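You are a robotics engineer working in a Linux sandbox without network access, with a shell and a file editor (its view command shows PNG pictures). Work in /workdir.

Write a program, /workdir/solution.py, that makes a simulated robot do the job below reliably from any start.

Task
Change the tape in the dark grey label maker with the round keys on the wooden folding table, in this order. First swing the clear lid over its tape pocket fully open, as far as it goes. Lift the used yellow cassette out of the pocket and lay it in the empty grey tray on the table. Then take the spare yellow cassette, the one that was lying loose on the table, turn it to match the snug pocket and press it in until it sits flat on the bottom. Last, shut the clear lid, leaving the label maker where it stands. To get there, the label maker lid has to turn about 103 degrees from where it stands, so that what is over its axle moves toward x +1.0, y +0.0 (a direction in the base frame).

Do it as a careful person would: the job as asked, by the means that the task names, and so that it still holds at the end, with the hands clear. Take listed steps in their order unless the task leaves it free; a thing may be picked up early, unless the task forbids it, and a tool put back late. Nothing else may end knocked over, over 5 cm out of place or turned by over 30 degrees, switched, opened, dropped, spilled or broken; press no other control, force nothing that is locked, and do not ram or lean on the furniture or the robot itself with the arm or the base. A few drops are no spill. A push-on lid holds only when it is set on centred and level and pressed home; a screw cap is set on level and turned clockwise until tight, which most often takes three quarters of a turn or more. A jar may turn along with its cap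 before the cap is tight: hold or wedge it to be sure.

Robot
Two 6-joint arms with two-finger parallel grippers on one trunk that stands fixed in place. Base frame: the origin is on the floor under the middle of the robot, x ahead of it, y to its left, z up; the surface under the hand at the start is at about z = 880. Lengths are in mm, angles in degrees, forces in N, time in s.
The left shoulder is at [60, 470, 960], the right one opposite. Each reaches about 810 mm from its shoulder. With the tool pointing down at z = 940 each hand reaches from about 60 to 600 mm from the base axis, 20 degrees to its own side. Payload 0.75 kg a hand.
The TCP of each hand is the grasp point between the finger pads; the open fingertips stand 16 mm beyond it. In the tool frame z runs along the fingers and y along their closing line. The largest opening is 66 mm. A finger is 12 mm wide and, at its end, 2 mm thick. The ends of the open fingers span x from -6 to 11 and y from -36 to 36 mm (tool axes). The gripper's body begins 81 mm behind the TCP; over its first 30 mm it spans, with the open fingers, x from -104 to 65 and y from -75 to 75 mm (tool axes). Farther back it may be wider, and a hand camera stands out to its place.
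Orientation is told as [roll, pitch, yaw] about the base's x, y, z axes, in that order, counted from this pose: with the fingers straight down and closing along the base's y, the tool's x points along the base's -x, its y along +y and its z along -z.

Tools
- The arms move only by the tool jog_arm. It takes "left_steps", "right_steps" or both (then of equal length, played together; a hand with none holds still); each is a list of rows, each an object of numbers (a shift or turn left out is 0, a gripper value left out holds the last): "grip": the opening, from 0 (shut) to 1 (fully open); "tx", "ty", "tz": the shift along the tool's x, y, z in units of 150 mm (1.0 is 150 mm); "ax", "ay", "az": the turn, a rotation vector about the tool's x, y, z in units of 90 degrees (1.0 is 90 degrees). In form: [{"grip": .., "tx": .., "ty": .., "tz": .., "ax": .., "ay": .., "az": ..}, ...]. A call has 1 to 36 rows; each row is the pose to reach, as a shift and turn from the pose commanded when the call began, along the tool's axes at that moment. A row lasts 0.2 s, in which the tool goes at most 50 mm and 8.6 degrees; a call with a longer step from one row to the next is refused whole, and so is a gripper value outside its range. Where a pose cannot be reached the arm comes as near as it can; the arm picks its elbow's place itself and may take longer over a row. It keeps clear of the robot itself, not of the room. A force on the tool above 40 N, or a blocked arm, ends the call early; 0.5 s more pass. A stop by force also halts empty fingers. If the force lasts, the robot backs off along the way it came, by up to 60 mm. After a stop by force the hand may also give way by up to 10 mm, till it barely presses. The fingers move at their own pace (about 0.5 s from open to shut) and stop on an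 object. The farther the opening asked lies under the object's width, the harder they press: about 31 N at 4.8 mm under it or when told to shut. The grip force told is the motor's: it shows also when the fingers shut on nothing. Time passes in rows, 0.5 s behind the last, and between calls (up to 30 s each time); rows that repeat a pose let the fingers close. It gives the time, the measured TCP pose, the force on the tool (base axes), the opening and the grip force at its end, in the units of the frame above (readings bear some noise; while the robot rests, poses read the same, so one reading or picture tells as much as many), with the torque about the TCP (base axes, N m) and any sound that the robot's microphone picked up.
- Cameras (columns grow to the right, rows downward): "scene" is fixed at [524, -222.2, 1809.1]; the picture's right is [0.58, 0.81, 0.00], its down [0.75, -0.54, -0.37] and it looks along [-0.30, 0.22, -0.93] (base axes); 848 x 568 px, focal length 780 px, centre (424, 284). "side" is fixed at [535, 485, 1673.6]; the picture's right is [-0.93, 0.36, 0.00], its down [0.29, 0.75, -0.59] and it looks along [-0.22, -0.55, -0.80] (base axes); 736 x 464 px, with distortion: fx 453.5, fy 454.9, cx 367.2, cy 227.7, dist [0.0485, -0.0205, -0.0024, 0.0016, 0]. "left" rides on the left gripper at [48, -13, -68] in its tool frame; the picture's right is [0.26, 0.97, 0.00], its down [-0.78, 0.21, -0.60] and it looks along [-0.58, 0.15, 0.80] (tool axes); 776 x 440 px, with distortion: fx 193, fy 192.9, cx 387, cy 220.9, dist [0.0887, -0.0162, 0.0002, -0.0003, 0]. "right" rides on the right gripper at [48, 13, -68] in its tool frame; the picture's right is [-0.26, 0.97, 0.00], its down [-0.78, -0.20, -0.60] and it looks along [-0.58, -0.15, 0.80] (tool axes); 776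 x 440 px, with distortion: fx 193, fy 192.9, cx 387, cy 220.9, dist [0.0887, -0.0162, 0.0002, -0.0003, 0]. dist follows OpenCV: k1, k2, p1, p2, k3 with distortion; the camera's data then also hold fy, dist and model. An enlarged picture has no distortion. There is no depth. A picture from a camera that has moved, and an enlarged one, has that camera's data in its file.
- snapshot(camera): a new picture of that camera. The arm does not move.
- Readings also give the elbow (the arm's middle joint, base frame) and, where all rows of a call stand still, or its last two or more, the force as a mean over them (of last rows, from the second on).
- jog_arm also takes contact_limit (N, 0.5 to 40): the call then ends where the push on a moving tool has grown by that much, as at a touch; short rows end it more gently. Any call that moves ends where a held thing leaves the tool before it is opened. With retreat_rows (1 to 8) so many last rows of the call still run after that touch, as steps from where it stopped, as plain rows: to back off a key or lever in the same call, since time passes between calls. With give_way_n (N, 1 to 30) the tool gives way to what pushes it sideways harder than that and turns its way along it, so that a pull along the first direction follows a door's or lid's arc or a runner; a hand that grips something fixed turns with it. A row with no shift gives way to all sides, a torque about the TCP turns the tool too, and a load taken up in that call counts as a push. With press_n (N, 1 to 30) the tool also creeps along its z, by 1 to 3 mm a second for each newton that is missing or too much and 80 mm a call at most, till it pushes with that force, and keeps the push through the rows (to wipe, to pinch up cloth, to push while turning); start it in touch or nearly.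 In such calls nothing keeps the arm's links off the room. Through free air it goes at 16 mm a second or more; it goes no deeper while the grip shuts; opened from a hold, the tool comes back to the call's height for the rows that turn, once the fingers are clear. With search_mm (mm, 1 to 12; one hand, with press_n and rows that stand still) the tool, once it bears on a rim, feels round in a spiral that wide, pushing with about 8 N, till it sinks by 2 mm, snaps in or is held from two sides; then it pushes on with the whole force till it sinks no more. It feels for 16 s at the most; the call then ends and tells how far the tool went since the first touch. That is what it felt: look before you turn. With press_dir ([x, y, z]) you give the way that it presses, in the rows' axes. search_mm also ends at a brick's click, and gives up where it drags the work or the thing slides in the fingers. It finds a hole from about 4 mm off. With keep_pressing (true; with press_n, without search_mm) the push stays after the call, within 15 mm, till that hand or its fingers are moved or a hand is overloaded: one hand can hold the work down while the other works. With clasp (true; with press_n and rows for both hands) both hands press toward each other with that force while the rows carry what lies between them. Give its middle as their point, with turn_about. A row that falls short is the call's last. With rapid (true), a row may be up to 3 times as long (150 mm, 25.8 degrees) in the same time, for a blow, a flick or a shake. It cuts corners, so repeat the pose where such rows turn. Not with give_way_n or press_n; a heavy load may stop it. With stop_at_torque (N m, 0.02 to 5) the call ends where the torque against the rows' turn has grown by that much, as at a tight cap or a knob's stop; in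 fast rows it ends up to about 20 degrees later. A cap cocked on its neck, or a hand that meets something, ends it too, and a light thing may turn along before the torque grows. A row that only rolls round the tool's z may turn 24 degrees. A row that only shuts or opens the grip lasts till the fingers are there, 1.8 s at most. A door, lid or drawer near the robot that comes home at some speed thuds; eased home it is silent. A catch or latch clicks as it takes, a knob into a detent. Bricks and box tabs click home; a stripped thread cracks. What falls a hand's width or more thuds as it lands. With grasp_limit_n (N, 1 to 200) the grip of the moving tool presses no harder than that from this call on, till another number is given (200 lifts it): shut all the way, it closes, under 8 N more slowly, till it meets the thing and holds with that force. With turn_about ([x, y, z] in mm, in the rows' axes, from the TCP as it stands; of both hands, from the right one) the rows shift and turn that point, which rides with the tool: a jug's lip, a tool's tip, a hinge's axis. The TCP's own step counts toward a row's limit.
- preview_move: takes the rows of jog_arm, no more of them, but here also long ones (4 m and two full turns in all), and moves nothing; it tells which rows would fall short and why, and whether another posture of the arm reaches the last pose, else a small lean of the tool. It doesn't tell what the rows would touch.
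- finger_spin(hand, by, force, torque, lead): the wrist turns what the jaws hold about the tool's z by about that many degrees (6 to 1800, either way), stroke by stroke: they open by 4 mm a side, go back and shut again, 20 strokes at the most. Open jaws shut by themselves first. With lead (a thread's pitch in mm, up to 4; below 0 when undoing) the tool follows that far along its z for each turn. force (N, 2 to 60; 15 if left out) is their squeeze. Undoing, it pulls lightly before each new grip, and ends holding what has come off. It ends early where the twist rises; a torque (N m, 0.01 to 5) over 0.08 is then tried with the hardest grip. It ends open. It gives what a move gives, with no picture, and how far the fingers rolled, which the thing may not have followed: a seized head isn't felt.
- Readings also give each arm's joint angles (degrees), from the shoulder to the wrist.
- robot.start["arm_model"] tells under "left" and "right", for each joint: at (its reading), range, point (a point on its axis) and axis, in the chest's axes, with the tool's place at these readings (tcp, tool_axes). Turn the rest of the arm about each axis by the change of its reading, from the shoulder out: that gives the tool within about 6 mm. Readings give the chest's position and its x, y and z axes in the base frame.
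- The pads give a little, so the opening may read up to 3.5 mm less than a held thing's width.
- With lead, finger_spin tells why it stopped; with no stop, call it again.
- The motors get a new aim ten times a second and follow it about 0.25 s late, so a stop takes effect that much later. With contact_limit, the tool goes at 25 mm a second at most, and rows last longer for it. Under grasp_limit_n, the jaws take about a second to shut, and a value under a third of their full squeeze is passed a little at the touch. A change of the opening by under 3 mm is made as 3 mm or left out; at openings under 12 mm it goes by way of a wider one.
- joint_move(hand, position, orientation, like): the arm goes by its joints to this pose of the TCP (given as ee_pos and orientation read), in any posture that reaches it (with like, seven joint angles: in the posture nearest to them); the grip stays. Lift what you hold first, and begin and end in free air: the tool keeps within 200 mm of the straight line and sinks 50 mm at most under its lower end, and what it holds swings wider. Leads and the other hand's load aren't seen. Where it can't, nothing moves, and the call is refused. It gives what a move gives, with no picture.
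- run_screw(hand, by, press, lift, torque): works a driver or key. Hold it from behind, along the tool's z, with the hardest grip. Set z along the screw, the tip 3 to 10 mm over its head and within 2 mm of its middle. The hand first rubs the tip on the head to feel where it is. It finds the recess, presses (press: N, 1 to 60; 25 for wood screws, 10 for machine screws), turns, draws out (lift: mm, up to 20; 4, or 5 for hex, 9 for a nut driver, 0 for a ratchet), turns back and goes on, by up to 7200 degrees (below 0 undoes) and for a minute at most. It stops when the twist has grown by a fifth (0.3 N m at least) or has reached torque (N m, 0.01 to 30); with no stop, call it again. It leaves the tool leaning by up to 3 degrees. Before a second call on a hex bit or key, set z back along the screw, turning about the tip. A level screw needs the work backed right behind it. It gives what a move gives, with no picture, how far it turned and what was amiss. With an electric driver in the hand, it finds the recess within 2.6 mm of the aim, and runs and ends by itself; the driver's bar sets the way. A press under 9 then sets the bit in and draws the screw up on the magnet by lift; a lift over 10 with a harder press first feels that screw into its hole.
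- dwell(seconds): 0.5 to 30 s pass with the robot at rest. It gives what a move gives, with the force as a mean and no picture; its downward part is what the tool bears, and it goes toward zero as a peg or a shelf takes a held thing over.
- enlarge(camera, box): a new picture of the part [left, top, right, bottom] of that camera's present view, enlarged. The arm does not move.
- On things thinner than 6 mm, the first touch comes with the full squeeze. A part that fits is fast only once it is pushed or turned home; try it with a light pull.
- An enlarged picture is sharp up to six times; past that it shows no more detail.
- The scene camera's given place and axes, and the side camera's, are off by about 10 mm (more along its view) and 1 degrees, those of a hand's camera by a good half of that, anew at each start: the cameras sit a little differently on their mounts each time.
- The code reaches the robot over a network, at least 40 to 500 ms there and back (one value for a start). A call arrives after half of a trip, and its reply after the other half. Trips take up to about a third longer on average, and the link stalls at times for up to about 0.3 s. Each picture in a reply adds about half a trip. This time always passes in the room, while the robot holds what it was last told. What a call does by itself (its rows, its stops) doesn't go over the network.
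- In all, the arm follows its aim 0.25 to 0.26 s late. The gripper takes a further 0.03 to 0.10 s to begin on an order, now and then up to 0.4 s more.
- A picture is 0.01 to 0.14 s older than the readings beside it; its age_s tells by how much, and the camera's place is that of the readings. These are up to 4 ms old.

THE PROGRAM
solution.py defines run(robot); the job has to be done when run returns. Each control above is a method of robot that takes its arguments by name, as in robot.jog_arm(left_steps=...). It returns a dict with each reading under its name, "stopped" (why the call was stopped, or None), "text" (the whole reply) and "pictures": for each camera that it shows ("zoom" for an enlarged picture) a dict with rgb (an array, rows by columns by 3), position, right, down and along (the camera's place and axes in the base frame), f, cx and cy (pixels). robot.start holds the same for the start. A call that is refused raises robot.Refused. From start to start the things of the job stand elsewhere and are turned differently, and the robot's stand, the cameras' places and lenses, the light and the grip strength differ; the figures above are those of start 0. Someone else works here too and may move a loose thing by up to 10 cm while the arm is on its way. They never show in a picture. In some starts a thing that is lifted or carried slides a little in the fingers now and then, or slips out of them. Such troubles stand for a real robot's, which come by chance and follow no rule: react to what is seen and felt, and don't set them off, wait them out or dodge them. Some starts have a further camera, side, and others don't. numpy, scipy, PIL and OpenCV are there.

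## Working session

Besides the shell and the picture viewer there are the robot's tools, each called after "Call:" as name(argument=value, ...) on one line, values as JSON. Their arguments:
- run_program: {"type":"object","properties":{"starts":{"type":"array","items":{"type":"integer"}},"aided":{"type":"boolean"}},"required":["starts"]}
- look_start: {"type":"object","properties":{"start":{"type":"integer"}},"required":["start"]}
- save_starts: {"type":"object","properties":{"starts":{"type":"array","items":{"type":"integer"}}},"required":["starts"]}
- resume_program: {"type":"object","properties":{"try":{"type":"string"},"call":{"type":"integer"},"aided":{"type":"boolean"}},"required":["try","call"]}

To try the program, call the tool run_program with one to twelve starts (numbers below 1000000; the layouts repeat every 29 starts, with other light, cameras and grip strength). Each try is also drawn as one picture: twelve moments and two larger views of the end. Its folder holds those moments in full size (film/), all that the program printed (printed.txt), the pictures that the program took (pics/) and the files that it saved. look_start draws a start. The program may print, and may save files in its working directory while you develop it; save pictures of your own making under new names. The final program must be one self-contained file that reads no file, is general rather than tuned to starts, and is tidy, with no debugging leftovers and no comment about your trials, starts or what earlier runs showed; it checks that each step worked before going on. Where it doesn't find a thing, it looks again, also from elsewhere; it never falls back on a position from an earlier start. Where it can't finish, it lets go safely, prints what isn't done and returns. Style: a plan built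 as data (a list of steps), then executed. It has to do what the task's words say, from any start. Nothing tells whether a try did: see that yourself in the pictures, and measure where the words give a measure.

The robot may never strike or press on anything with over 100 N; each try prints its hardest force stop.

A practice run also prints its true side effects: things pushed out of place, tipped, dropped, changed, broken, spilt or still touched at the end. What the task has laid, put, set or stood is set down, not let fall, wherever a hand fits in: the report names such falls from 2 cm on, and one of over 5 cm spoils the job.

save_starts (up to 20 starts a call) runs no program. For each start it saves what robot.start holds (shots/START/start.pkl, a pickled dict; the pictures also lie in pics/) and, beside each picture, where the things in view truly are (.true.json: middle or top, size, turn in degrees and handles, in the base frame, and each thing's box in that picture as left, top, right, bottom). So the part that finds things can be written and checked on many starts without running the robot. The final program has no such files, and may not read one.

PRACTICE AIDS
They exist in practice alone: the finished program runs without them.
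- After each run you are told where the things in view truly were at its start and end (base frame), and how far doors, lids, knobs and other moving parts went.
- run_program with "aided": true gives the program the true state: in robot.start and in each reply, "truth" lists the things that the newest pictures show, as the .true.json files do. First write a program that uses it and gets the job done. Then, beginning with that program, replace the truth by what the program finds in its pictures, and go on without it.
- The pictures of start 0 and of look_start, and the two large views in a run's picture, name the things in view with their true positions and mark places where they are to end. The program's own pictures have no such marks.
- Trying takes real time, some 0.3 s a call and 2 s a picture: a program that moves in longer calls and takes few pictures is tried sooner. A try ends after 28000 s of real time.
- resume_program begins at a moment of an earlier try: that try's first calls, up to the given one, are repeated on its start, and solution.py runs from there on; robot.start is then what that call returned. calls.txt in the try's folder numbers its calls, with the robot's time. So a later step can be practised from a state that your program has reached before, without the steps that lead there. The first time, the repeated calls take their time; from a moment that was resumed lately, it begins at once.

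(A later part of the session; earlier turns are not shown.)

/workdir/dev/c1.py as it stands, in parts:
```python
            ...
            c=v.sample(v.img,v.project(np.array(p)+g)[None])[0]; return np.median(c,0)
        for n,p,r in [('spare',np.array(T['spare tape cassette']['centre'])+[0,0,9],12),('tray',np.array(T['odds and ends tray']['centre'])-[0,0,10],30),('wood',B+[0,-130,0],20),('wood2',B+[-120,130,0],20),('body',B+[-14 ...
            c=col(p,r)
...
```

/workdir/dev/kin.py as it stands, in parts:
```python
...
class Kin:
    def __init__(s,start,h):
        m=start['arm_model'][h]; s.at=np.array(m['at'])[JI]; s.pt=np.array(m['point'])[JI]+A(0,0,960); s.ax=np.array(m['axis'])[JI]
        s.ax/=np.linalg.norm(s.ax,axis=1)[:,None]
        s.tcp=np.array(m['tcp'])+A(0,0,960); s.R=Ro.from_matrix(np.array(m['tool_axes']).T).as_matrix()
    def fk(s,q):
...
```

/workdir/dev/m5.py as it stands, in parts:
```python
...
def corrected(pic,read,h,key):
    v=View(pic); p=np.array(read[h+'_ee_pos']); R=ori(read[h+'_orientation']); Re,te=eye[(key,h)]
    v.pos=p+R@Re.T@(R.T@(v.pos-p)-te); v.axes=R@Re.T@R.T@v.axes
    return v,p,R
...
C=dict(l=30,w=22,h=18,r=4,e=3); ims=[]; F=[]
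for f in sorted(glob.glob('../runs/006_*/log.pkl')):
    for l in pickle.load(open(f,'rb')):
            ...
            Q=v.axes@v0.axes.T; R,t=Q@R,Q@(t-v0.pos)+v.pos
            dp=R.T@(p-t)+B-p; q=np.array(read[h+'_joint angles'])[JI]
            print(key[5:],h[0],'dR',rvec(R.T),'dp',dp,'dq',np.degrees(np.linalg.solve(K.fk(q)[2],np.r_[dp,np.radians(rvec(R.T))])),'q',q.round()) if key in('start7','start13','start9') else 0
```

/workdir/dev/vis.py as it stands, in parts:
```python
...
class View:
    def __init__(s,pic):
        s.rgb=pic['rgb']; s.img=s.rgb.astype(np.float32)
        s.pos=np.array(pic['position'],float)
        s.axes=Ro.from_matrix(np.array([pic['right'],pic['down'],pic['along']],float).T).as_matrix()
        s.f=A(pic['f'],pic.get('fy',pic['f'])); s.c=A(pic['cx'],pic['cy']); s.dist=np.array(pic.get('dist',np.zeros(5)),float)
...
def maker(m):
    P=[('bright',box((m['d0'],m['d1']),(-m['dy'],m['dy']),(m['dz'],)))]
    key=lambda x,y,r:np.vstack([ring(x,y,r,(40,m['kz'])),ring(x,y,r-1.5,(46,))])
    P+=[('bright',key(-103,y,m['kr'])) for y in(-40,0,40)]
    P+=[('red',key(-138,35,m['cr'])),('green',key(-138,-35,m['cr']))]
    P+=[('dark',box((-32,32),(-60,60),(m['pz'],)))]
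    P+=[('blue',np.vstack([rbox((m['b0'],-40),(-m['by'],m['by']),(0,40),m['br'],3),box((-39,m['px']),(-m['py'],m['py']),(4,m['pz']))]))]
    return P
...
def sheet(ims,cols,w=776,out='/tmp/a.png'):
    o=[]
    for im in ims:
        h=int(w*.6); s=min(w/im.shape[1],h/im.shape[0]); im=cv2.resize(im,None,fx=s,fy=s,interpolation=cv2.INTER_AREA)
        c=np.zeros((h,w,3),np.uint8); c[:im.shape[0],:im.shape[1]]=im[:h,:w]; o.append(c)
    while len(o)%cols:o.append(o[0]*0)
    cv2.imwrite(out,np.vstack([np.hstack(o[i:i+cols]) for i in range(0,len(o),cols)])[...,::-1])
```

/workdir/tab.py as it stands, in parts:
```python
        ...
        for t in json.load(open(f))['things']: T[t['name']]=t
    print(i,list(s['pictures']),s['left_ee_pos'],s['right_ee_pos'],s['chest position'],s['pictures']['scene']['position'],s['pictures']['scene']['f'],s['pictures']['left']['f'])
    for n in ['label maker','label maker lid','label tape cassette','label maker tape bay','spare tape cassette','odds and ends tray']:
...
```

```bash
cd /workdir/dev; df -h /workdir | tail -1; cat > p1.py <<'E'
"""Change the tape cassette of a label maker.

Lengths are in mm and angles in degrees; poses are 4x4 frames in the base frame.
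Outlines of simple shape models are fitted to the pictures. One Gaussian belief ties
the things, the camera mounts and the arms' joint offsets together, so that each look
from a hand tells where its fingertips truly are.
"""
import itertools
from collections import namedtuple

import cv2
import numpy as np
from scipy.spatial.transform import Rotation

inv, norm = np.linalg.inv, np.linalg.norm


class Failed(Exception):
    """A step could not be done."""


# ---------------------------------------------------------------- geometry

def vec(*numbers):
    return np.array(numbers, float)


def pose(shift=(0, 0, 0), turn=(0, 0, 0)):
    frame = np.eye(4)
    frame[:3, :3] = cv2.Rodrigues(np.radians(np.array(turn, float)))[0]
    frame[:3, 3] = shift
    return frame


def pose_from_axes(origin, axes):
    return pose(origin, Rotation.from_matrix(np.transpose(axes)).as_rotvec(degrees=True))


def turn_of(frame):
    return Rotation.from_matrix(frame[:3, :3]).as_rotvec(degrees=True)


def yaw_of(frame):
    return np.degrees(np.arctan2(-frame[0, 1], frame[1, 1]))


def tilt_of(frame):
    return np.degrees(np.arccos(min(abs(frame[2, 2]), 1.0)))


def wrapped(angle, period=360):
    return (angle + period / 2) % period - period / 2


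def place(frame, points):
    return np.asarray(points, float) @ frame[:3, :3].T + frame[:3, 3]


def yawed(angle):
    return pose(turn=(0, 0, angle))


def box(xs, ys, zs):
    return np.array(list(itertools.product(xs, ys, zs)), float)


def ring(x, y, radius, z):
    angles = np.radians(np.arange(0, 360, 15))
    return np.c_[x + radius * np.cos(angles), y + radius * np.sin(angles), np.full(24, z)]


def rounded_box(xs, ys, zs, radius, edge):
    """Corners of a box whose upright edges have the radius and whose rims the edge."""
    points = []
    for (x, sx), (y, sy), (z, sz) in itertools.product(*(zip(r, (-1, 1)) for r in (xs, ys, zs))):
        for up, round_ in np.radians(list(itertools.product((0, 30, 60, 90), range(0, 91, 18)))):
            out = radius - edge + edge * np.cos(up)
            points.append((x + sx * (out * np.cos(round_) - radius),
                           y + sy * (out * np.sin(round_) - radius),
                           z + sz * edge * (np.sin(up) - 1)))
    return np.array(points)


# ---------------------------------------------------------------- belief

class Belief:
    """One Gaussian over named groups of numbers."""

    def __init__(self):
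        self.slots, self.mean, self.cov = {}, np.zeros(0), np.zeros((0, 0))

    def __getitem__(self, name):
        return self.mean[self.slots[name]]

    def restart(self, name, value, spread):
        if name not in self.slots:
            self.slots[name] = len(self.mean) + np.arange(len(spread))
            self.mean, self.cov = (np.pad(a, (0, len(spread))) for a in (self.mean, self.cov))
        slot = self.slots[name]
        self.mean[slot] = value
        self.cov[slot, :] = self.cov[:, slot] = 0
        self.loosen(name, spread)

    def loosen(self, name, spread):
        slot = self.slots[name]
        self.cov[slot, slot] += np.square(spread)

    def fit(self, names, errors, prior):
        """Move the named groups to make errors() small; return their covariance."""
        slot = np.concatenate([self.slots[name] for name in names])
        weight = inv(self.cov[np.ix_(slot, slot)])
        for _ in range(3):
            error, slopes = errors(), []
            for i in slot:
                self.mean[i] += 0.01
                slopes.append((errors() - error) / 0.01)
                self.mean[i] -= 0.01
            slopes = np.array(slopes)
            trusted = slopes / (1 + error ** 2) / max(1, len(error) / 40)
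            cov = inv(weight + trusted @ slopes.T)
            self.mean[slot] -= cov @ (trusted @ error + weight @ (self.mean - prior)[slot])
        return cov

    def accept(self, names, cov, prior):
        """Pass a fit on to all that is tied to the named groups."""
        slot = np.concatenate([self.slots[name] for name in names])
        before = self.cov[np.ix_(slot, slot)]
        gain = self.cov[:, slot] @ inv(before)
        self.mean = prior + gain @ (self.mean - prior)[slot]
        self.cov = self.cov + gain @ (cov - before) @ gain.T
        self.cov = (self.cov + self.cov.T) / 2


# ---------------------------------------------------------------- pictures

def chroma(rgb, more, less):
    return 255 * (rgb[..., more] - rgb[..., less]) / (rgb[..., more] + rgb[..., less] + 30)


SHADES = {  # about 1 more inside a part of that shade than just outside it, or over
    "bright": lambda rgb: rgb.mean(-1) / 25,
    "dark": lambda rgb: -rgb.mean(-1) / 12,
    "red": lambda rgb: (rgb[..., 0] - rgb[..., 2]) / 25,
    "green": lambda rgb: (rgb[..., 1] - rgb[..., 2]) / 12,
    "grey": lambda rgb: chroma(rgb, 2, 0) / 20,
    "yellow": lambda rgb: chroma(rgb, 1, 2) / 25,
}

Part = namedtuple("Part", "shade corners")
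Edges = namedtuple("Edges", "points pixels normals found")


def border(flat, corners, gap):
    """Points along the convex hull of flat, taken from corners, and their outward normals."""
    first = cv2.convexHull(np.float32(flat), returnPoints=False).ravel()
    second = np.roll(first, -1)
    ends = np.r_[0, np.cumsum(norm(corners[second] - corners[first], axis=1))]
    along = np.arange(gap / 2, ends[-1], gap)
    side = np.searchsorted(ends, along) - 1
    share = ((along - ends[side]) / (ends[side + 1] - ends[side]))[:, None]
    first, second = first[side], second[side]
    normals = (flat[second] - flat[first])[:, ::-1] * (1, -1)
    return (corners[first] * (1 - share) + corners[second] * share,
            normals / norm(normals, axis=1, keepdims=True))


class View:
    """An enlarged picture. Its methods take points and frames in the camera's axes."""

    def __init__(self, camera, picture):
        self.camera = camera
        self.rgb = picture["rgb"].astype(np.float32)
        self.told = pose_from_axes(picture["position"], [picture[k] for k in ("right", "down", "along")])
        self.focal, self.centre = picture["f"], vec(picture["cx"], picture["cy"])

    def project(self, points):
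        return points[..., :2] / np.maximum(points[..., 2:], 1.0) * self.focal + self.centre

    def sample(self, pixels):
        pixels = np.clip(pixels, -9, 9999).astype(np.float32)
        return cv2.remap(self.rgb, pixels[..., 0], pixels[..., 1], cv2.INTER_LINEAR,
                         borderValue=(np.nan,) * 3)

    def cover(self, corners):
        """Blank out a convex body that hides what lies behind it."""
        hull = cv2.convexHull(np.int32(self.project(corners)))
        mask = cv2.fillConvexPoly(np.zeros(self.rgb.shape[:2], np.uint8), hull, 1)
        self.rgb[cv2.dilate(mask, np.ones((5, 5), np.uint8)) > 0] = np.nan

    def edges(self, parts, frame, reach, gap):
        """For each visible point of the parts' outlines, the best edge within reach."""
        out = [(np.zeros((0, 3)), np.zeros((0, 2)), np.zeros((0, 2)), np.zeros(0, bool))]
        for shade, corners in parts:
            seen = place(frame, corners)
            if seen[:, 2].min() < 5:
                continue
            points, normals = border(self.project(seen), corners, gap)
            pixels = self.project(place(frame, points))
            steps = np.linspace(-1, 1, 41) * max(reach * self.focal / seen[:, 2].mean(), 5)
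            profile = SHADES[shade](self.sample(pixels[:, None] + steps[:, None] * normals[:, None]))
            half = max(2, round(1.5 / (steps[1] - steps[0])))
            fall = np.nan_to_num(profile[:, :-2 * half] - profile[:, 2 * half:], nan=-99)
            steps = steps[half:-half]
            best = np.argmax(fall * (1 - 0.4 * (steps / steps[-1]) ** 2), axis=1)
            peak = fall[np.arange(len(best)), best]
            weights = np.clip(fall - peak[:, None] / 2, 1e-9, None)
            weights *= abs(np.arange(len(steps)) - best[:, None]) <= 2 * half
            pixels = pixels + (weights @ steps / weights.sum(1))[:, None] * normals
            found = (peak > 1) & (best > 0) & (best < len(steps) - 1)
            visible = ~np.isnan(profile[:, 16:25]).any(1)
            out.append([a[visible] for a in (points, pixels, normals, found)])
        return Edges(*map(np.concatenate, zip(*out)))

    def misses(self, edges, frame):
        """How far each outline point lies from its edge, in mm."""
        seen = place(frame, edges.points)
        return ((self.project(seen) - edges.pixels) * edges.normals).sum(1) * seen[:, 2] / self.focal

    def search(self, eye, parts, frame, radius, yaws, cell=3):
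        """Slide and turn a frame over a level plane; return its best places, best first.

        Here eye, the camera's pose, and frame are in the base frame.
        """
        corners = place(frame, np.vstack([part.corners for part in parts]))
        origin = vec(*frame[:2, 3], corners[:, 2].max())
        near = round(radius / cell)
        rim = int(norm(corners - origin, axis=1).max() * 1.5 / cell) + 4
        grid = np.arange(-near - rim, near + rim + 1) * cell
        ground = origin + np.stack(np.meshgrid(grid, grid, [0], indexing="ij"), -1)[:, :, 0]
        rgb = cv2.blur(self.sample(self.project(place(inv(eye), ground))), (2, 2))
        maps = {part.shade: SHADES[part.shade](rgb) for part in parts}

        def window(shade, point):
            i, j = np.clip(np.round(point / cell).astype(int), -rim, rim) + rim
            return maps[shade][i:i + 2 * near + 1, j:j + 2 * near + 1]

        def flat(points):
            rays = points - eye[:3, 3]
            return (eye[:3, 3] + rays * (origin[2] - eye[2, 3]) / rays[:, 2:] - origin)[:, :2]

        scores = np.zeros((len(yaws), 2 * near + 1, 2 * near + 1), np.float32)
        for score, yaw in zip(scores, yaws):
            for shade, corners in parts:
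                corners = place(frame @ yawed(yaw), corners)
                points, normals = border(flat(corners), corners, np.ptp(corners, axis=0).max() / 7)
                for point, normal in zip(flat(points), normals):
                    step = window(shade, point - 5 * normal) - window(shade, point + 5 * normal)
                    score += np.fmin(np.fmax(step, 0), 1.5) / (1.5 * len(points) * len(parts))
        places = []
        while len(places) < 4 and scores.max() > 0.25:
            k, i, j = np.unravel_index(scores.argmax(), scores.shape)
            places.append(pose(vec(i - near, j - near, 0) * cell) @ frame @ yawed(yaws[k]))
            scores[:, max(i - 8, 0):i + 9, max(j - 8, 0):j + 9] = 0
        return places


# ---------------------------------------------------------------- arms

JOINTS = [0, 1, 3, 4, 5, 6]
TIP = vec(3.65, 0, 16)
FULL_OPENING = 66.0
FINGERS_DOWN = pose(turn=(0, 180, 0))
REACH = 590
FRICTION = vec(0.15, 0.8, 0.35, 0.2, 0.3, 0.3)


def aim(tip, heading=0, lean=0, spin=0):
    """The tool pose with the fingertips at tip, leaning to point along the heading."""
    return (pose(tip) @ yawed(heading) @ pose(turn=(0, -lean, 0)) @ yawed(spin)
            @ FINGERS_DOWN @ pose(-TIP))


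def fingers(width, back=-24):
    """The corners of both fingers in the tool frame, from their ends back to that z."""
    end = box((-1.34, 8.65), (0, 1.65), (16,))
    root = box((-15.56, 16.61), (3.86, 19.43), (-24,))
    finger = np.vstack([end, end + (root - end) * (16 - back) / 40]) + (0, width / 2, 0)
    return [finger * (1, side, 1) for side in (-1, 1)]


def between(start, end, share):
    """A tool pose on the way from start to end, the fingertips on a straight line."""
    frame = start @ pose(turn=share * turn_of(inv(start) @ end))
    tip = place(start, TIP) * (1 - share) + place(end, TIP) * share
    return pose(tip - place(frame, TIP)) @ frame


class Arm:
    """One arm. Poses are true ones; its moves allow for joint offsets and friction."""

    def __init__(self, robot, hand, belief):
        self.robot, self.hand, self.belief = robot, hand, belief
        model = robot.start["arm_model"][hand]
        chest = pose_from_axes(robot.start["chest position"], robot.start["chest axes"])
        self.zero, self.limits, pivots, axes = (
            np.array(model[key], float)[JOINTS] for key in ("at", "range", "point", "axis"))
        self.pivots = place(chest, pivots)
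        self.axes = axes @ chest[:3, :3].T / norm(axes, axis=1, keepdims=True)
        self.tool = chest @ pose_from_axes(model["tcp"], model["tool_axes"])
        self.wrist = place(inv(self.tool), self.pivots[4])
        self.side = np.sign(self.pivots[1, 1])
        belief.restart(hand, 0, (1, 1.5, 2, 3, 2.5, 2.5))
        self.read(robot.start)
        self.opening = FULL_OPENING
        self.settled(self.forward(self.joints))

    def links(self, joints):
        frames = [np.eye(4)]
        for pivot, axis, angle in zip(self.pivots, self.axes, joints - self.zero):
            step = pose(turn=axis * angle)
            step[:3, 3] = pivot - step[:3, :3] @ pivot
            frames.append(frames[-1] @ step)
        return frames

    def forward(self, joints):
        return self.links(joints)[-1] @ self.tool

    def stretch(self, frame):
        return norm(place(frame, self.wrist) - self.pivots[1])

    def inverse(self, frame, joints=None):
        """The joint angles for a tool pose, or None where the arm cannot take it."""
        if joints is None:
            x, y, _ = place(frame, self.wrist) - self.pivots[1]
            waist = -np.degrees(np.arctan2(y, x))
            joints = vec(waist, 20, 55, 0, 80, wrapped(waist + yaw_of(frame)))
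        for _ in range(25):
            links = np.array(self.links(joints))
            now = links[-1] @ self.tool
            error = np.r_[frame[:3, 3] - now[:3, 3], np.radians(turn_of(frame @ inv(now))) * 200]
            if norm(error) < 0.02:
                inside = (joints > self.limits[:, 0]) & (joints < self.limits[:, 1])
                return joints if inside.all() else None
            axes = np.einsum("nij,nj->ni", links[:-1, :3, :3], self.axes)
            pivots = np.einsum("nij,nj->ni", links[:-1, :3, :3], self.pivots) + links[:-1, :3, 3]
            slopes = np.c_[np.cross(axes, now[:3, 3] - pivots), axes * 200]
            step = np.degrees(np.linalg.solve(slopes @ slopes.T + 4 * np.eye(6), slopes @ error))
            joints = joints + step / max(1, abs(step).max() / 25)
        return None

    def read(self, reply):
        position, angles, joints, self.width = (
            reply[f"{self.hand}_{key}"] for key in ("ee_pos", "orientation", "joint angles", "width"))
        turn = Rotation.from_euler("xyz", angles, degrees=True).as_rotvec(degrees=True)
        self.joints = np.array(joints, float)[JOINTS]
        self.told(pose(position, turn) @ FINGERS_DOWN)

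    def told(self, frame):
        """Take the joint angles from a pose reading, which is the finer one."""
        joints = self.inverse(frame, self.joints)
        self.joints = self.joints if joints is None else joints

    def settled(self, command):
        self.command, self.sent = command, self.joints
        self.trim, self.drift = np.zeros(6), np.zeros(6)

    @property
    def now(self):
        return self.forward(self.joints + self.belief[self.hand])

    @property
    def tip(self):
        return place(self.now, TIP)

    def lead(self, joints):
        """How far the command has to lead each joint, going the way it last went."""
        self.drift = np.clip(self.drift + (joints - self.sent) / 0.4, -1, 1)
        self.sent = joints
        lead = FRICTION * self.drift
        if self.drift[1] < 0:
            out = norm((place(self.forward(joints), self.wrist) - self.pivots[1])[:2])
            lead[1] *= 1 + max(out - 390, 0) / 75
        return lead + self.trim

    def play(self, postures, **options):
        """Go through true joint angles, one a row; return whether the way was free."""
        frames, last = [], self.command
        for joints in postures:
            joints = joints - self.belief[self.hand]
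            frame = self.forward(joints + self.lead(joints))
            change = inv(last) @ frame
            count = int(max(norm(change[:3, 3]) / 40, norm(turn_of(change)) / 8)) + 1
            frames += [between(last, frame, (i + 1) / count) for i in range(count)]
            last = frame
        return self.send(frames, **options)

    def send(self, frames, **options):
        for first in range(0, len(frames), 36):
            batch, rows = frames[first:first + 36], []
            for frame in batch:
                step = inv(self.command) @ frame
                numbers = np.r_[step[:3, 3] / 150, turn_of(step) / 90, self.opening / FULL_OPENING]
                rows.append(dict(zip(("tx", "ty", "tz", "ax", "ay", "az", "grip"), numbers.tolist())))
            reply = self.robot.jog_arm(**{f"{self.hand}_steps": rows}, **options)
            self.read(reply)
            if reply["stopped"]:
                self.settled(self.forward(self.joints))
                return False
            self.command = batch[-1]
        return True

    def move(self, *goals, pace=12):
        """Go along straight lines through the goals, pace mm a row."""
        postures, joints, start = [], self.joints + self.belief[self.hand], self.now
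        for goal in goals:
            length = max(norm(place(goal, TIP) - place(start, TIP)), 4 * norm(turn_of(inv(start) @ goal)))
            count = int(length / pace) + 1
            for i in range(count):
                joints = self.inverse(between(start, goal, (i + 1) / count), joints)
                if joints is None:
                    raise Failed(f"the {self.hand} arm cannot reach that far")
                postures.append(joints)
            start = goal
        return self.play(postures + postures[-1:])

    def settle(self, goal, within=1.0, tries=5):
        """Correct the rest of the error in free air; return how far off the fingertips stay."""
        for _ in range(tries):
            joints = self.joints + self.belief[self.hand]
            wanted = self.inverse(goal, joints)
            if wanted is None or norm(self.tip - place(goal, TIP)) < within:
                break
            self.trim = np.clip(self.trim + 0.7 * (wanted - joints), -2.5, 2.5)
            self.play([wanted, wanted])
        return norm(self.tip - place(goal, TIP))

    def grip(self, opening, force=200):
        self.opening = opening
        self.send([self.command] * 3, grasp_limit_n=force)

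    def swing_to(self, goal):
        """Go to a pose by the joints; both ends have to be well above the table."""
        joints = self.inverse(goal)
        if joints is None:
            raise Failed(f"the {self.hand} arm cannot reach that far")
        joints = joints - self.belief[self.hand]
        command = self.forward(joints)
        angles = Rotation.from_matrix((command @ FINGERS_DOWN)[:3, :3]).as_euler("xyz", degrees=True)
        self.read(self.robot.joint_move(hand=self.hand, position=command[:3, 3].tolist(),
                                        orientation=angles.tolist(), like=np.insert(joints, 2, 0).tolist()))
        self.settled(command)
E
cat > harness.py <<'E'


# ======================= dev harness
import pickle, traceback
np.set_printoptions(precision=1, suppress=True, linewidth=200)
class Recorder:
    def __init__(s, robot):
        s._r = robot; s.start = robot.start; s.Refused = robot.Refused; s.calls = [('start', {}, dict(robot.start))]; s.T = {}
        s._note(robot.start)
    def _note(s, r):
        for t in r.get('truth') or []: s.T[t['name']] = t
    def __getattr__(s, name):
        def call(**k):
            try: r = getattr(s._r, name)(**k)
            except s.Refused as e:
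                s.calls.append((name, k, 'refused:' + str(e))); raise
            s.calls.append((name, k, dict(r))); s._note(r); return r
        return call
    def truth(s):
        T = s.T; g = lambda n, k: T.get(n, {}).get(k)
        return f"lid {g('label maker lid','now')} bay {g('label maker tape bay','top')} {g('label maker tape bay','yaw')} tilt {g('label maker','tilt')}"
_run = run
def run(robot):
    rec = Recorder(robot)
    try: _run(rec)
    except Exception: traceback.print_exc(file=__import__('sys').stdout)
    finally:
        if not hasattr(robot, 'replay'): pickle.dump(rec.calls, open('calls.pkl', 'wb'))
E
python3 -c "
from vis import *
import glob
ims=[]
for n in (1,9,13,16):
    L=pickle.load(open(f'../runs/006_start{n}/log.pkl','rb'))
    ims+=[l['pics']['scene']['rgb'] for l in L if l['tag']=='sc']
sheet(ims,2,800)"
```

```text
/dev/vda        252G  1.9G   80G   3% /
```

View /tmp/a.png

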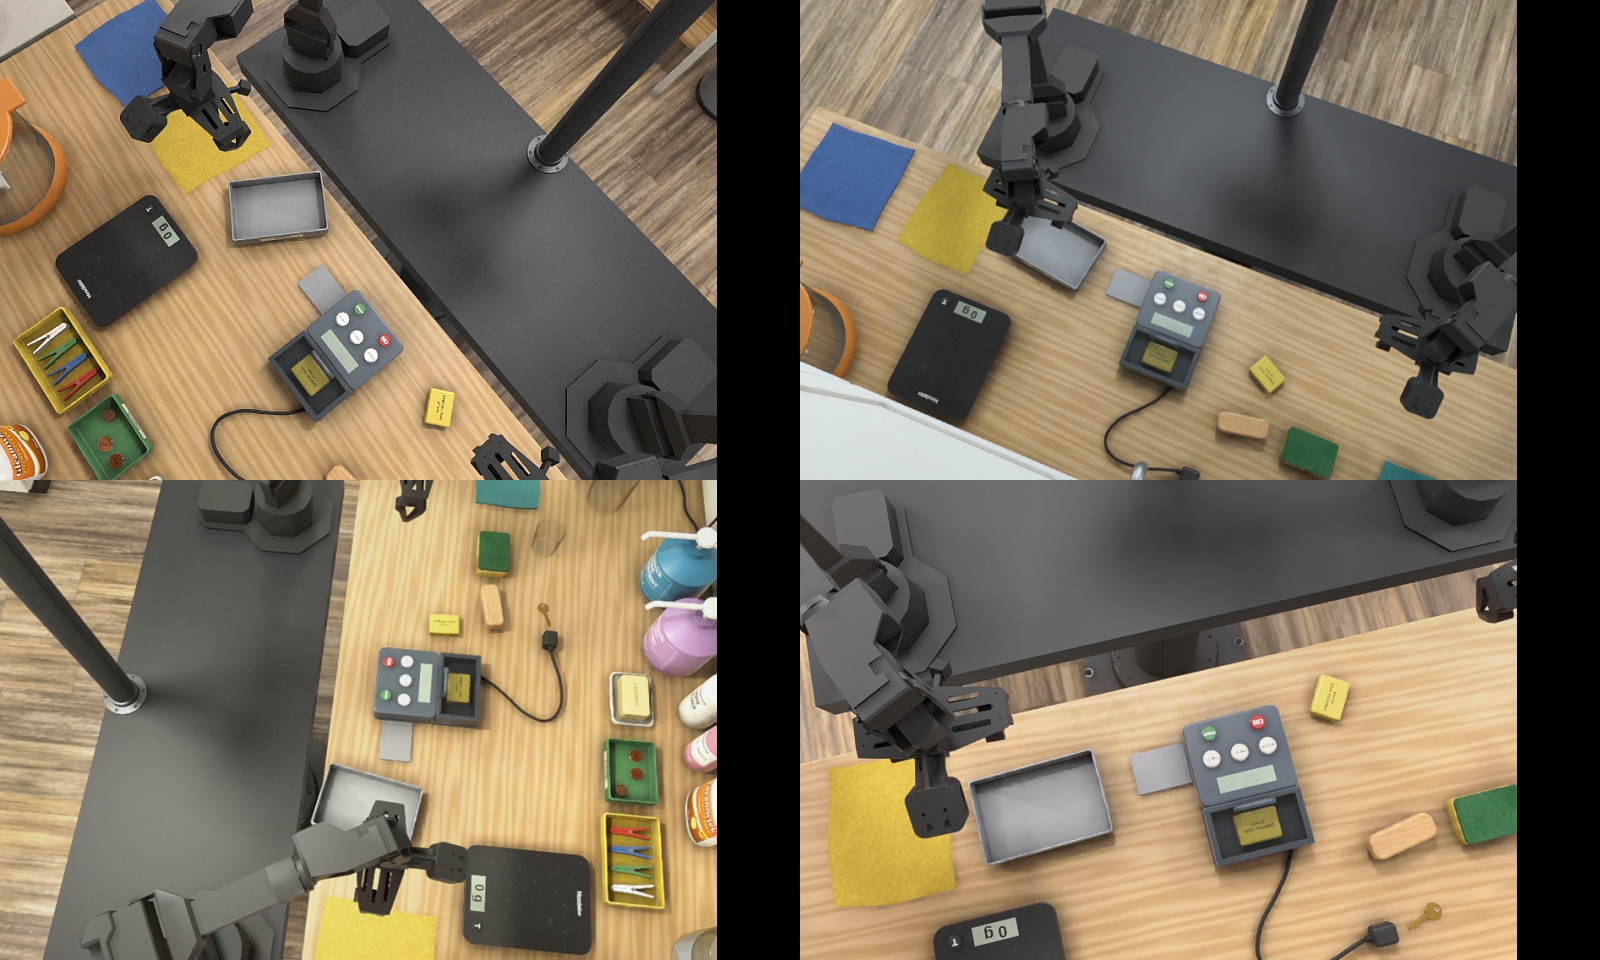

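```bash
cd /workdir/dev; ls -la p1.py harness.py; python3 -c "import p1; print('ok')"
python3 -c "
from vis import *
ims=[]
for n in (1,16):
    L=pickle.load(open(f'../runs/006_start{n}/log.pkl','rb'))
    l=[l for l in L if l['tag']=='sc'][0]; v=View(l['pics']['scene']); c=v.project(np.array(l['T']['odds and ends tray']['centre'])).astype(int)
    im=v.rgb[max(0,c[1]-75):c[1]+75,c[0]-125:c[0]+125]; ims.append(cv2.resize(im,None,fx=3,fy=3,interpolation=cv2.INTER_CUBIC))
sheet(ims,2,750)"
```

```text
-rw-r--r-- 1 agent agent  1173 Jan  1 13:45 harness.py
-rw-r--r-- 1 agent agent 19267 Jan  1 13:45 p1.py
ok
```

View /tmp/a.png

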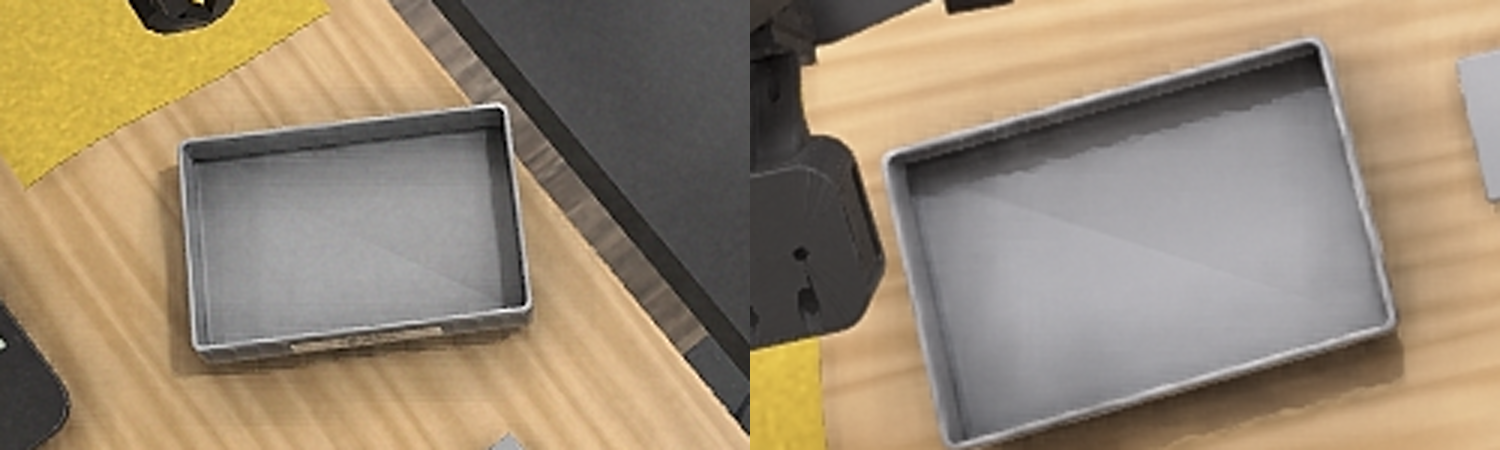

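```bash
cd /workdir/dev; cat > p2.py <<'E'


# ---------------------------------------------------------------- the things

def key(x, y, radius):
    return np.vstack([ring(x, y, radius, 40), ring(x, y, radius, 44.5), ring(x, y, radius - 1.5, 46)])


# The label maker's frame lies under the middle of its pocket, x from the keys to the hinge.
MAKER = [
    Part("bright", box((-75.9, -53.8), (-40.1, 40.1), (40.5,))),
    *(Part("bright", key(-103, y, 11.6)) for y in (-40, 0, 40)),
    Part("red", key(-138, 35, 10.5)),
    Part("green", key(-138, -35, 10.5)),
    Part("dark", box((-32, 32), (-60, 60), (40.2,))),
    Part("grey", rounded_box((-159.1, -40), (-69.2, 69.2), (0, 40), 11.5, 3)),
    Part("grey", box((-39, 39.4), (-67.4, 67.4), (4, 40.2))),
]
HINGE = vec(42, 0, 45)
HANDLE = vec(-70, 0, 20)
POCKET_FLOOR = 16
CASSETTE = [Part("yellow", rounded_box((-22, 22), (-30, 30), (0, 18), 4, 3.8))]
TRAY = [Part("grey", rounded_box((-60, 60), (-90, 90), (0, 30), 7, 1))]
SHAPES = {"maker": MAKER, "tray": TRAY, "used": CASSETTE, "spare": CASSETTE}

FIXED = 0.01
LYING = vec(30, 30, 0.3, 0.2, 0.2, 20)
REACHES = (12, 8, 5, 3, 2, 1.5)


class World:
    """Frames of the arms, cameras and things, each riding on a parent, and looks at them."""

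    def __init__(self, robot):
        self.robot, self.belief, self.nodes = robot, Belief(), {}
        self.arms = {hand: Arm(robot, hand, self.belief) for hand in ("left", "right")}
        self.lenses = robot.start["pictures"]
        self.put("table", None, pose((0, 0, 880)), vec(FIXED, FIXED, 5, FIXED, FIXED, FIXED))
        for camera, picture in self.lenses.items():
            parent, spread = (camera, (6, 6, 6, 0.6, 0.6, 0.6)) if camera in self.arms else (None, (9, 9, 18, 1, 1, 1))
            self.put(f"{camera} camera", parent, View(camera, picture).told, spread)

    def put(self, name, parent, frame, spread):
        self.nodes[name] = parent, inv(self.frame(parent)) @ frame
        self.belief.restart(name, 0, spread)

    def frame(self, name):
        if name is None:
            return np.eye(4)
        if name in self.arms:
            return self.arms[name].now
        parent, rest = self.nodes[name]
        return self.frame(parent) @ rest @ pose(*self.belief[name].reshape(2, 3))

    def chain(self, name):
        if name is None:
            return []
        return [name] + ([] if name in self.arms else self.chain(self.nodes[name][0]))

    def picture(self, camera, points, bare=False):
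        """An enlarged picture that holds the points as far as it can, the fingers blanked."""
        lens = self.lenses[camera]
        size = vec(*lens["rgb"].shape[1::-1])
        seen = place(inv(self.frame(f"{camera} camera")), points)
        rays = seen[:, :2] / np.maximum(seen[:, 2:], norm(seen[:, :2], axis=1, keepdims=True) / 1.6)
        k1, k2 = lens.get("dist", (0, 0))[:2]
        square = (rays ** 2).sum(1, keepdims=True)
        pixels = np.clip(rays * (1 + k1 * square + k2 * square ** 2) * lens["f"] + (lens["cx"], lens["cy"]), 0, size)
        half = np.clip(np.ptp(pixels, axis=0) / 2, size / 10, size / 2)
        middle = np.clip((pixels.min(0) + pixels.max(0)) / 2, half, size - half)
        reply = self.robot.enlarge(camera=camera, box=[int(n) for n in (*(middle - half), *(middle + half))])
        view = View(camera, reply["pictures"]["zoom"])
        if camera in self.arms:
            arm = self.arms[camera]
            arm.told(view.told @ inv(self.nodes[f"{camera} camera"][1]))
            for finger in () if bare else fingers(arm.width, back=-50):
                view.cover(place(inv(self.frame(f"{camera} camera")) @ arm.now, finger))
        return view

    def observe(self, view, name, parts, guess=None, reaches=REACHES, least=0.55, gap=2.0):
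        """Fit the outlines of a thing to a view; keep the result if enough of them agree."""
        belief, eye = self.belief, f"{view.camera} camera"
        names = sorted(set(self.chain(eye) + self.chain(name)))
        prior = belief.mean.copy()

        def seen():
            return inv(self.frame(eye)) @ self.frame(name)

        if guess is not None:
            parent, rest = self.nodes[name]
            change = inv(self.frame(parent) @ rest) @ guess
            belief.mean[belief.slots[name]] = np.r_[change[:3, 3], turn_of(change)]
        for reach in reaches:
            edges = view.edges(parts, seen(), reach, gap)
            found = Edges(*(a[edges.found] for a in edges))
            if len(found.points) < 20:
                break
            cov = belief.fit(names, lambda: view.misses(found, seen()) / (reach / 5), prior)
        else:
            pixel = norm(seen()[:3, 3]) / view.focal
            agree = (abs(view.misses(found, seen())) < max(0.7, 1.2 * pixel)).sum() / len(edges.points)
            surprise = belief.surprise(names, prior)
            self.last = (name, view.camera, len(edges.points), round(agree, 2), round(surprise, 1))
            if agree >= least and surprise < 8:
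                belief.accept(names, cov, prior)
                return True
        belief.mean = prior
        return False
E
python3 - <<'E'
s=open('p1.py').read()
s=s.replace('''    def accept(self, names, cov, prior):''','''    def surprise(self, names, prior):
        """How many standard deviations the named groups lie from the prior."""
        slot = np.concatenate([self.slots[name] for name in names])
        change = (self.mean - prior)[slot]
        return np.sqrt(change @ np.linalg.solve(self.cov[np.ix_(slot, slot)], change))

    def accept(self, names, cov, prior):''')
open('p1.py','w').write(s)
E
cat > t1.py <<'E'
exec(open('p1.py').read()+open('p2.py').read())
import pickle,glob,time
np.set_printoptions(precision=1,suppress=True,linewidth=200)
eye=pickle.load(open('eye.pkl','rb'))
class Fake:
    def enlarge(s,**k): return dict(pictures=dict(zoom=s.pic))
for f in sorted(glob.glob('../runs/006_*/log.pkl')):
    L=pickle.load(open(f,'rb')); r=Fake(); r.start=dict(L[0]['read'],pictures=L[0]['pics']); w=World(r); T=L[0]['T']
    print(f)
    for l in L[1:]:
        for a in w.arms.values(): a.read(l['read'])
        if ':' not in l['tag'] and l['tag']!='sc': continue
        t0=time.time()
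        if l['tag']=='sc':
            r.pic=l['pics']['scene']; v=w.picture('scene',[[0,0,880]])
            for n,tn,c,rad,yaws in(('maker','label maker tape bay',(450,30),250,np.arange(-60,61,6)),('spare','spare tape cassette',(400,230),220,np.arange(0,180,12)),('tray','odds and ends tray',(380,-230),250,np.arange(0,180,5))):
                t0=time.time()
                G=v.search(w.frame('scene camera'),SHAPES[n],pose((*c,0))@w.frame('table'),rad,yaws)
                tt=time.time()-t0
                for g in G:
                    w.put(n,'table',g,LYING); ok=w.observe(v,n,SHAPES[n],least=.5)
                    t=T[tn]; F=w.frame(n)
                    print('  ',ok,w.last,F[:2,3]-(t.get('top') or t['centre'])[:2],round(wrapped(yaw_of(F)-t['yaw']-90,180),1),round(tt,1),len(G))
                    if ok:break
            continue
        kind,cam=l['tag'].split(':'); r.pic=l['pics']['zoom']
        v=w.picture(cam,[[0,0,880]],bare=kind=='fing')
        if kind=='fing':
            ok=w.observe(v,cam,[Part('dark',c) for c in fingers(w.arms[cam].width)],reaches=(14,12,10,8,6,4,3,2,1.5,1),gap=.7,least=.4)
            print('  ',ok,w.last,w.belief[cam+' camera'],round(time.time()-t0,1))
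        elif kind=='maker': print('  ',w.observe(v,'maker',MAKER),w.last)
        else:
            n='maker' if kind=='look' else 'spare'; w.belief.loosen(cam,np.full(6,.4)); a=w.arms[cam]
            before=place(inv(w.frame(n)),a.tip)
            G=v.search(w.frame(cam+' camera'),SHAPES[n],w.frame(n),45,[-6,0,6],cell=2)
            ok=bool(G) and w.observe(v,n,SHAPES[n],G[0],reaches=(12,)+REACHES)
            print('  ',ok,w.last,place(inv(w.frame(n)),a.tip)-before,w.belief[cam],round(time.time()-t0,1))
E
python3 t1.py 2>&1 | sed 's/np.float64//g' | cut -c1-130
```

```text
../runs/006_start1/log.pkl
   True ('maker', 'scene', 979, (0.81), (1.2)) [-2.9 -0.8] -0.0 0.3 4
   True ('spare', 'scene', 111, (0.83), (1.0)) [ 140.5 -190.1] 50.4 0.0 4
   True ('maker', 'scene', 973, (0.72), (2.1))
   True ('left', 'left', 391, (0.73), (1.1)) [-0.1  4.   3.2 -0.3  0.1  0.4] 0.1
   True ('left', 'left', 232, (0.98), (1.8)) [-0.1  3.8  3.7 -0.3  0.1  0.4] 0.1
   True ('right', 'right', 325, (0.7), (1.2)) [ 0.1 -2.8  1.9  0.6 -0.1 -0.3] 0.1
   True ('right', 'right', 211, (1.0), (2.2)) [-0.8 -2.9  2.5  0.6  0.4 -0.4] 0.1
   False ('right', 'right', 211, (1.0), (2.2)) [0. 0. 0.] [-0. -0.  0.  0.  0. -0.] 0.0
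   False ('right', 'right', 211, (1.0), (2.2)) [0. 0. 0.] [-0. -0.  0.  0.  0. -0.] 0.0
   False ('right', 'right', 211, (1.0), (2.2)) [0. 0. 0.] [-0. -0.  0.  0.  0. -0.] 0.0
   False ('right', 'right', 211, (1.0), (2.2)) [0. 0. 0.] [-0. -0.  0.  0.  0. -0.] 0.0
   False ('right', 'right', 211, (1.0), (2.2)) [0. 0. 0.] [-0. -0.  0.  0.  0. -0.] 0.0
   False ('right', 'right', 211, (1.0), (2.2)) [0. 0. 0.] [-0. -0.  0.  0.  0. -0.] 0.0
   False ('right', 'right', 211, (1.0), (2.2)) [0. 0. 0.] [-0. -0.  0.  0.  0. -0.] 0.0
   False ('right', 'right', 211, (1.0), (2.2)) [0. 0. 0.] [ 0.  0. -0.  0.  0. -0.] 0.0
   False ('right', 'right', 211, (1.0), (2.2)) [0. 0. 0.] [ 0.  0. -0.  0.  0. -0.] 0.0
   False ('right', 'right', 211, (1.0), (2.2)) [0. 0. 0.] [ 0.  0. -0.  0.  0. -0.] 0.0
../runs/006_start10/log.pkl
   True ('spare', 'scene', 111, (0.94), (2.0)) [  70.8 -248.1] 19.8 0.0 4
Traceback (most recent call last):
  File "/workdir/dev/t1.py", line 31, in <module>
    elif kind=='maker': print('  ',w.observe(v,'maker',MAKER),w.last)
                                   ~~~~~~~~~^^^^^^^^^^^^^^^^^
  File "<string>", line 530, in observe
  File "<string>", line 505, in chain
KeyError: 'maker'
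```

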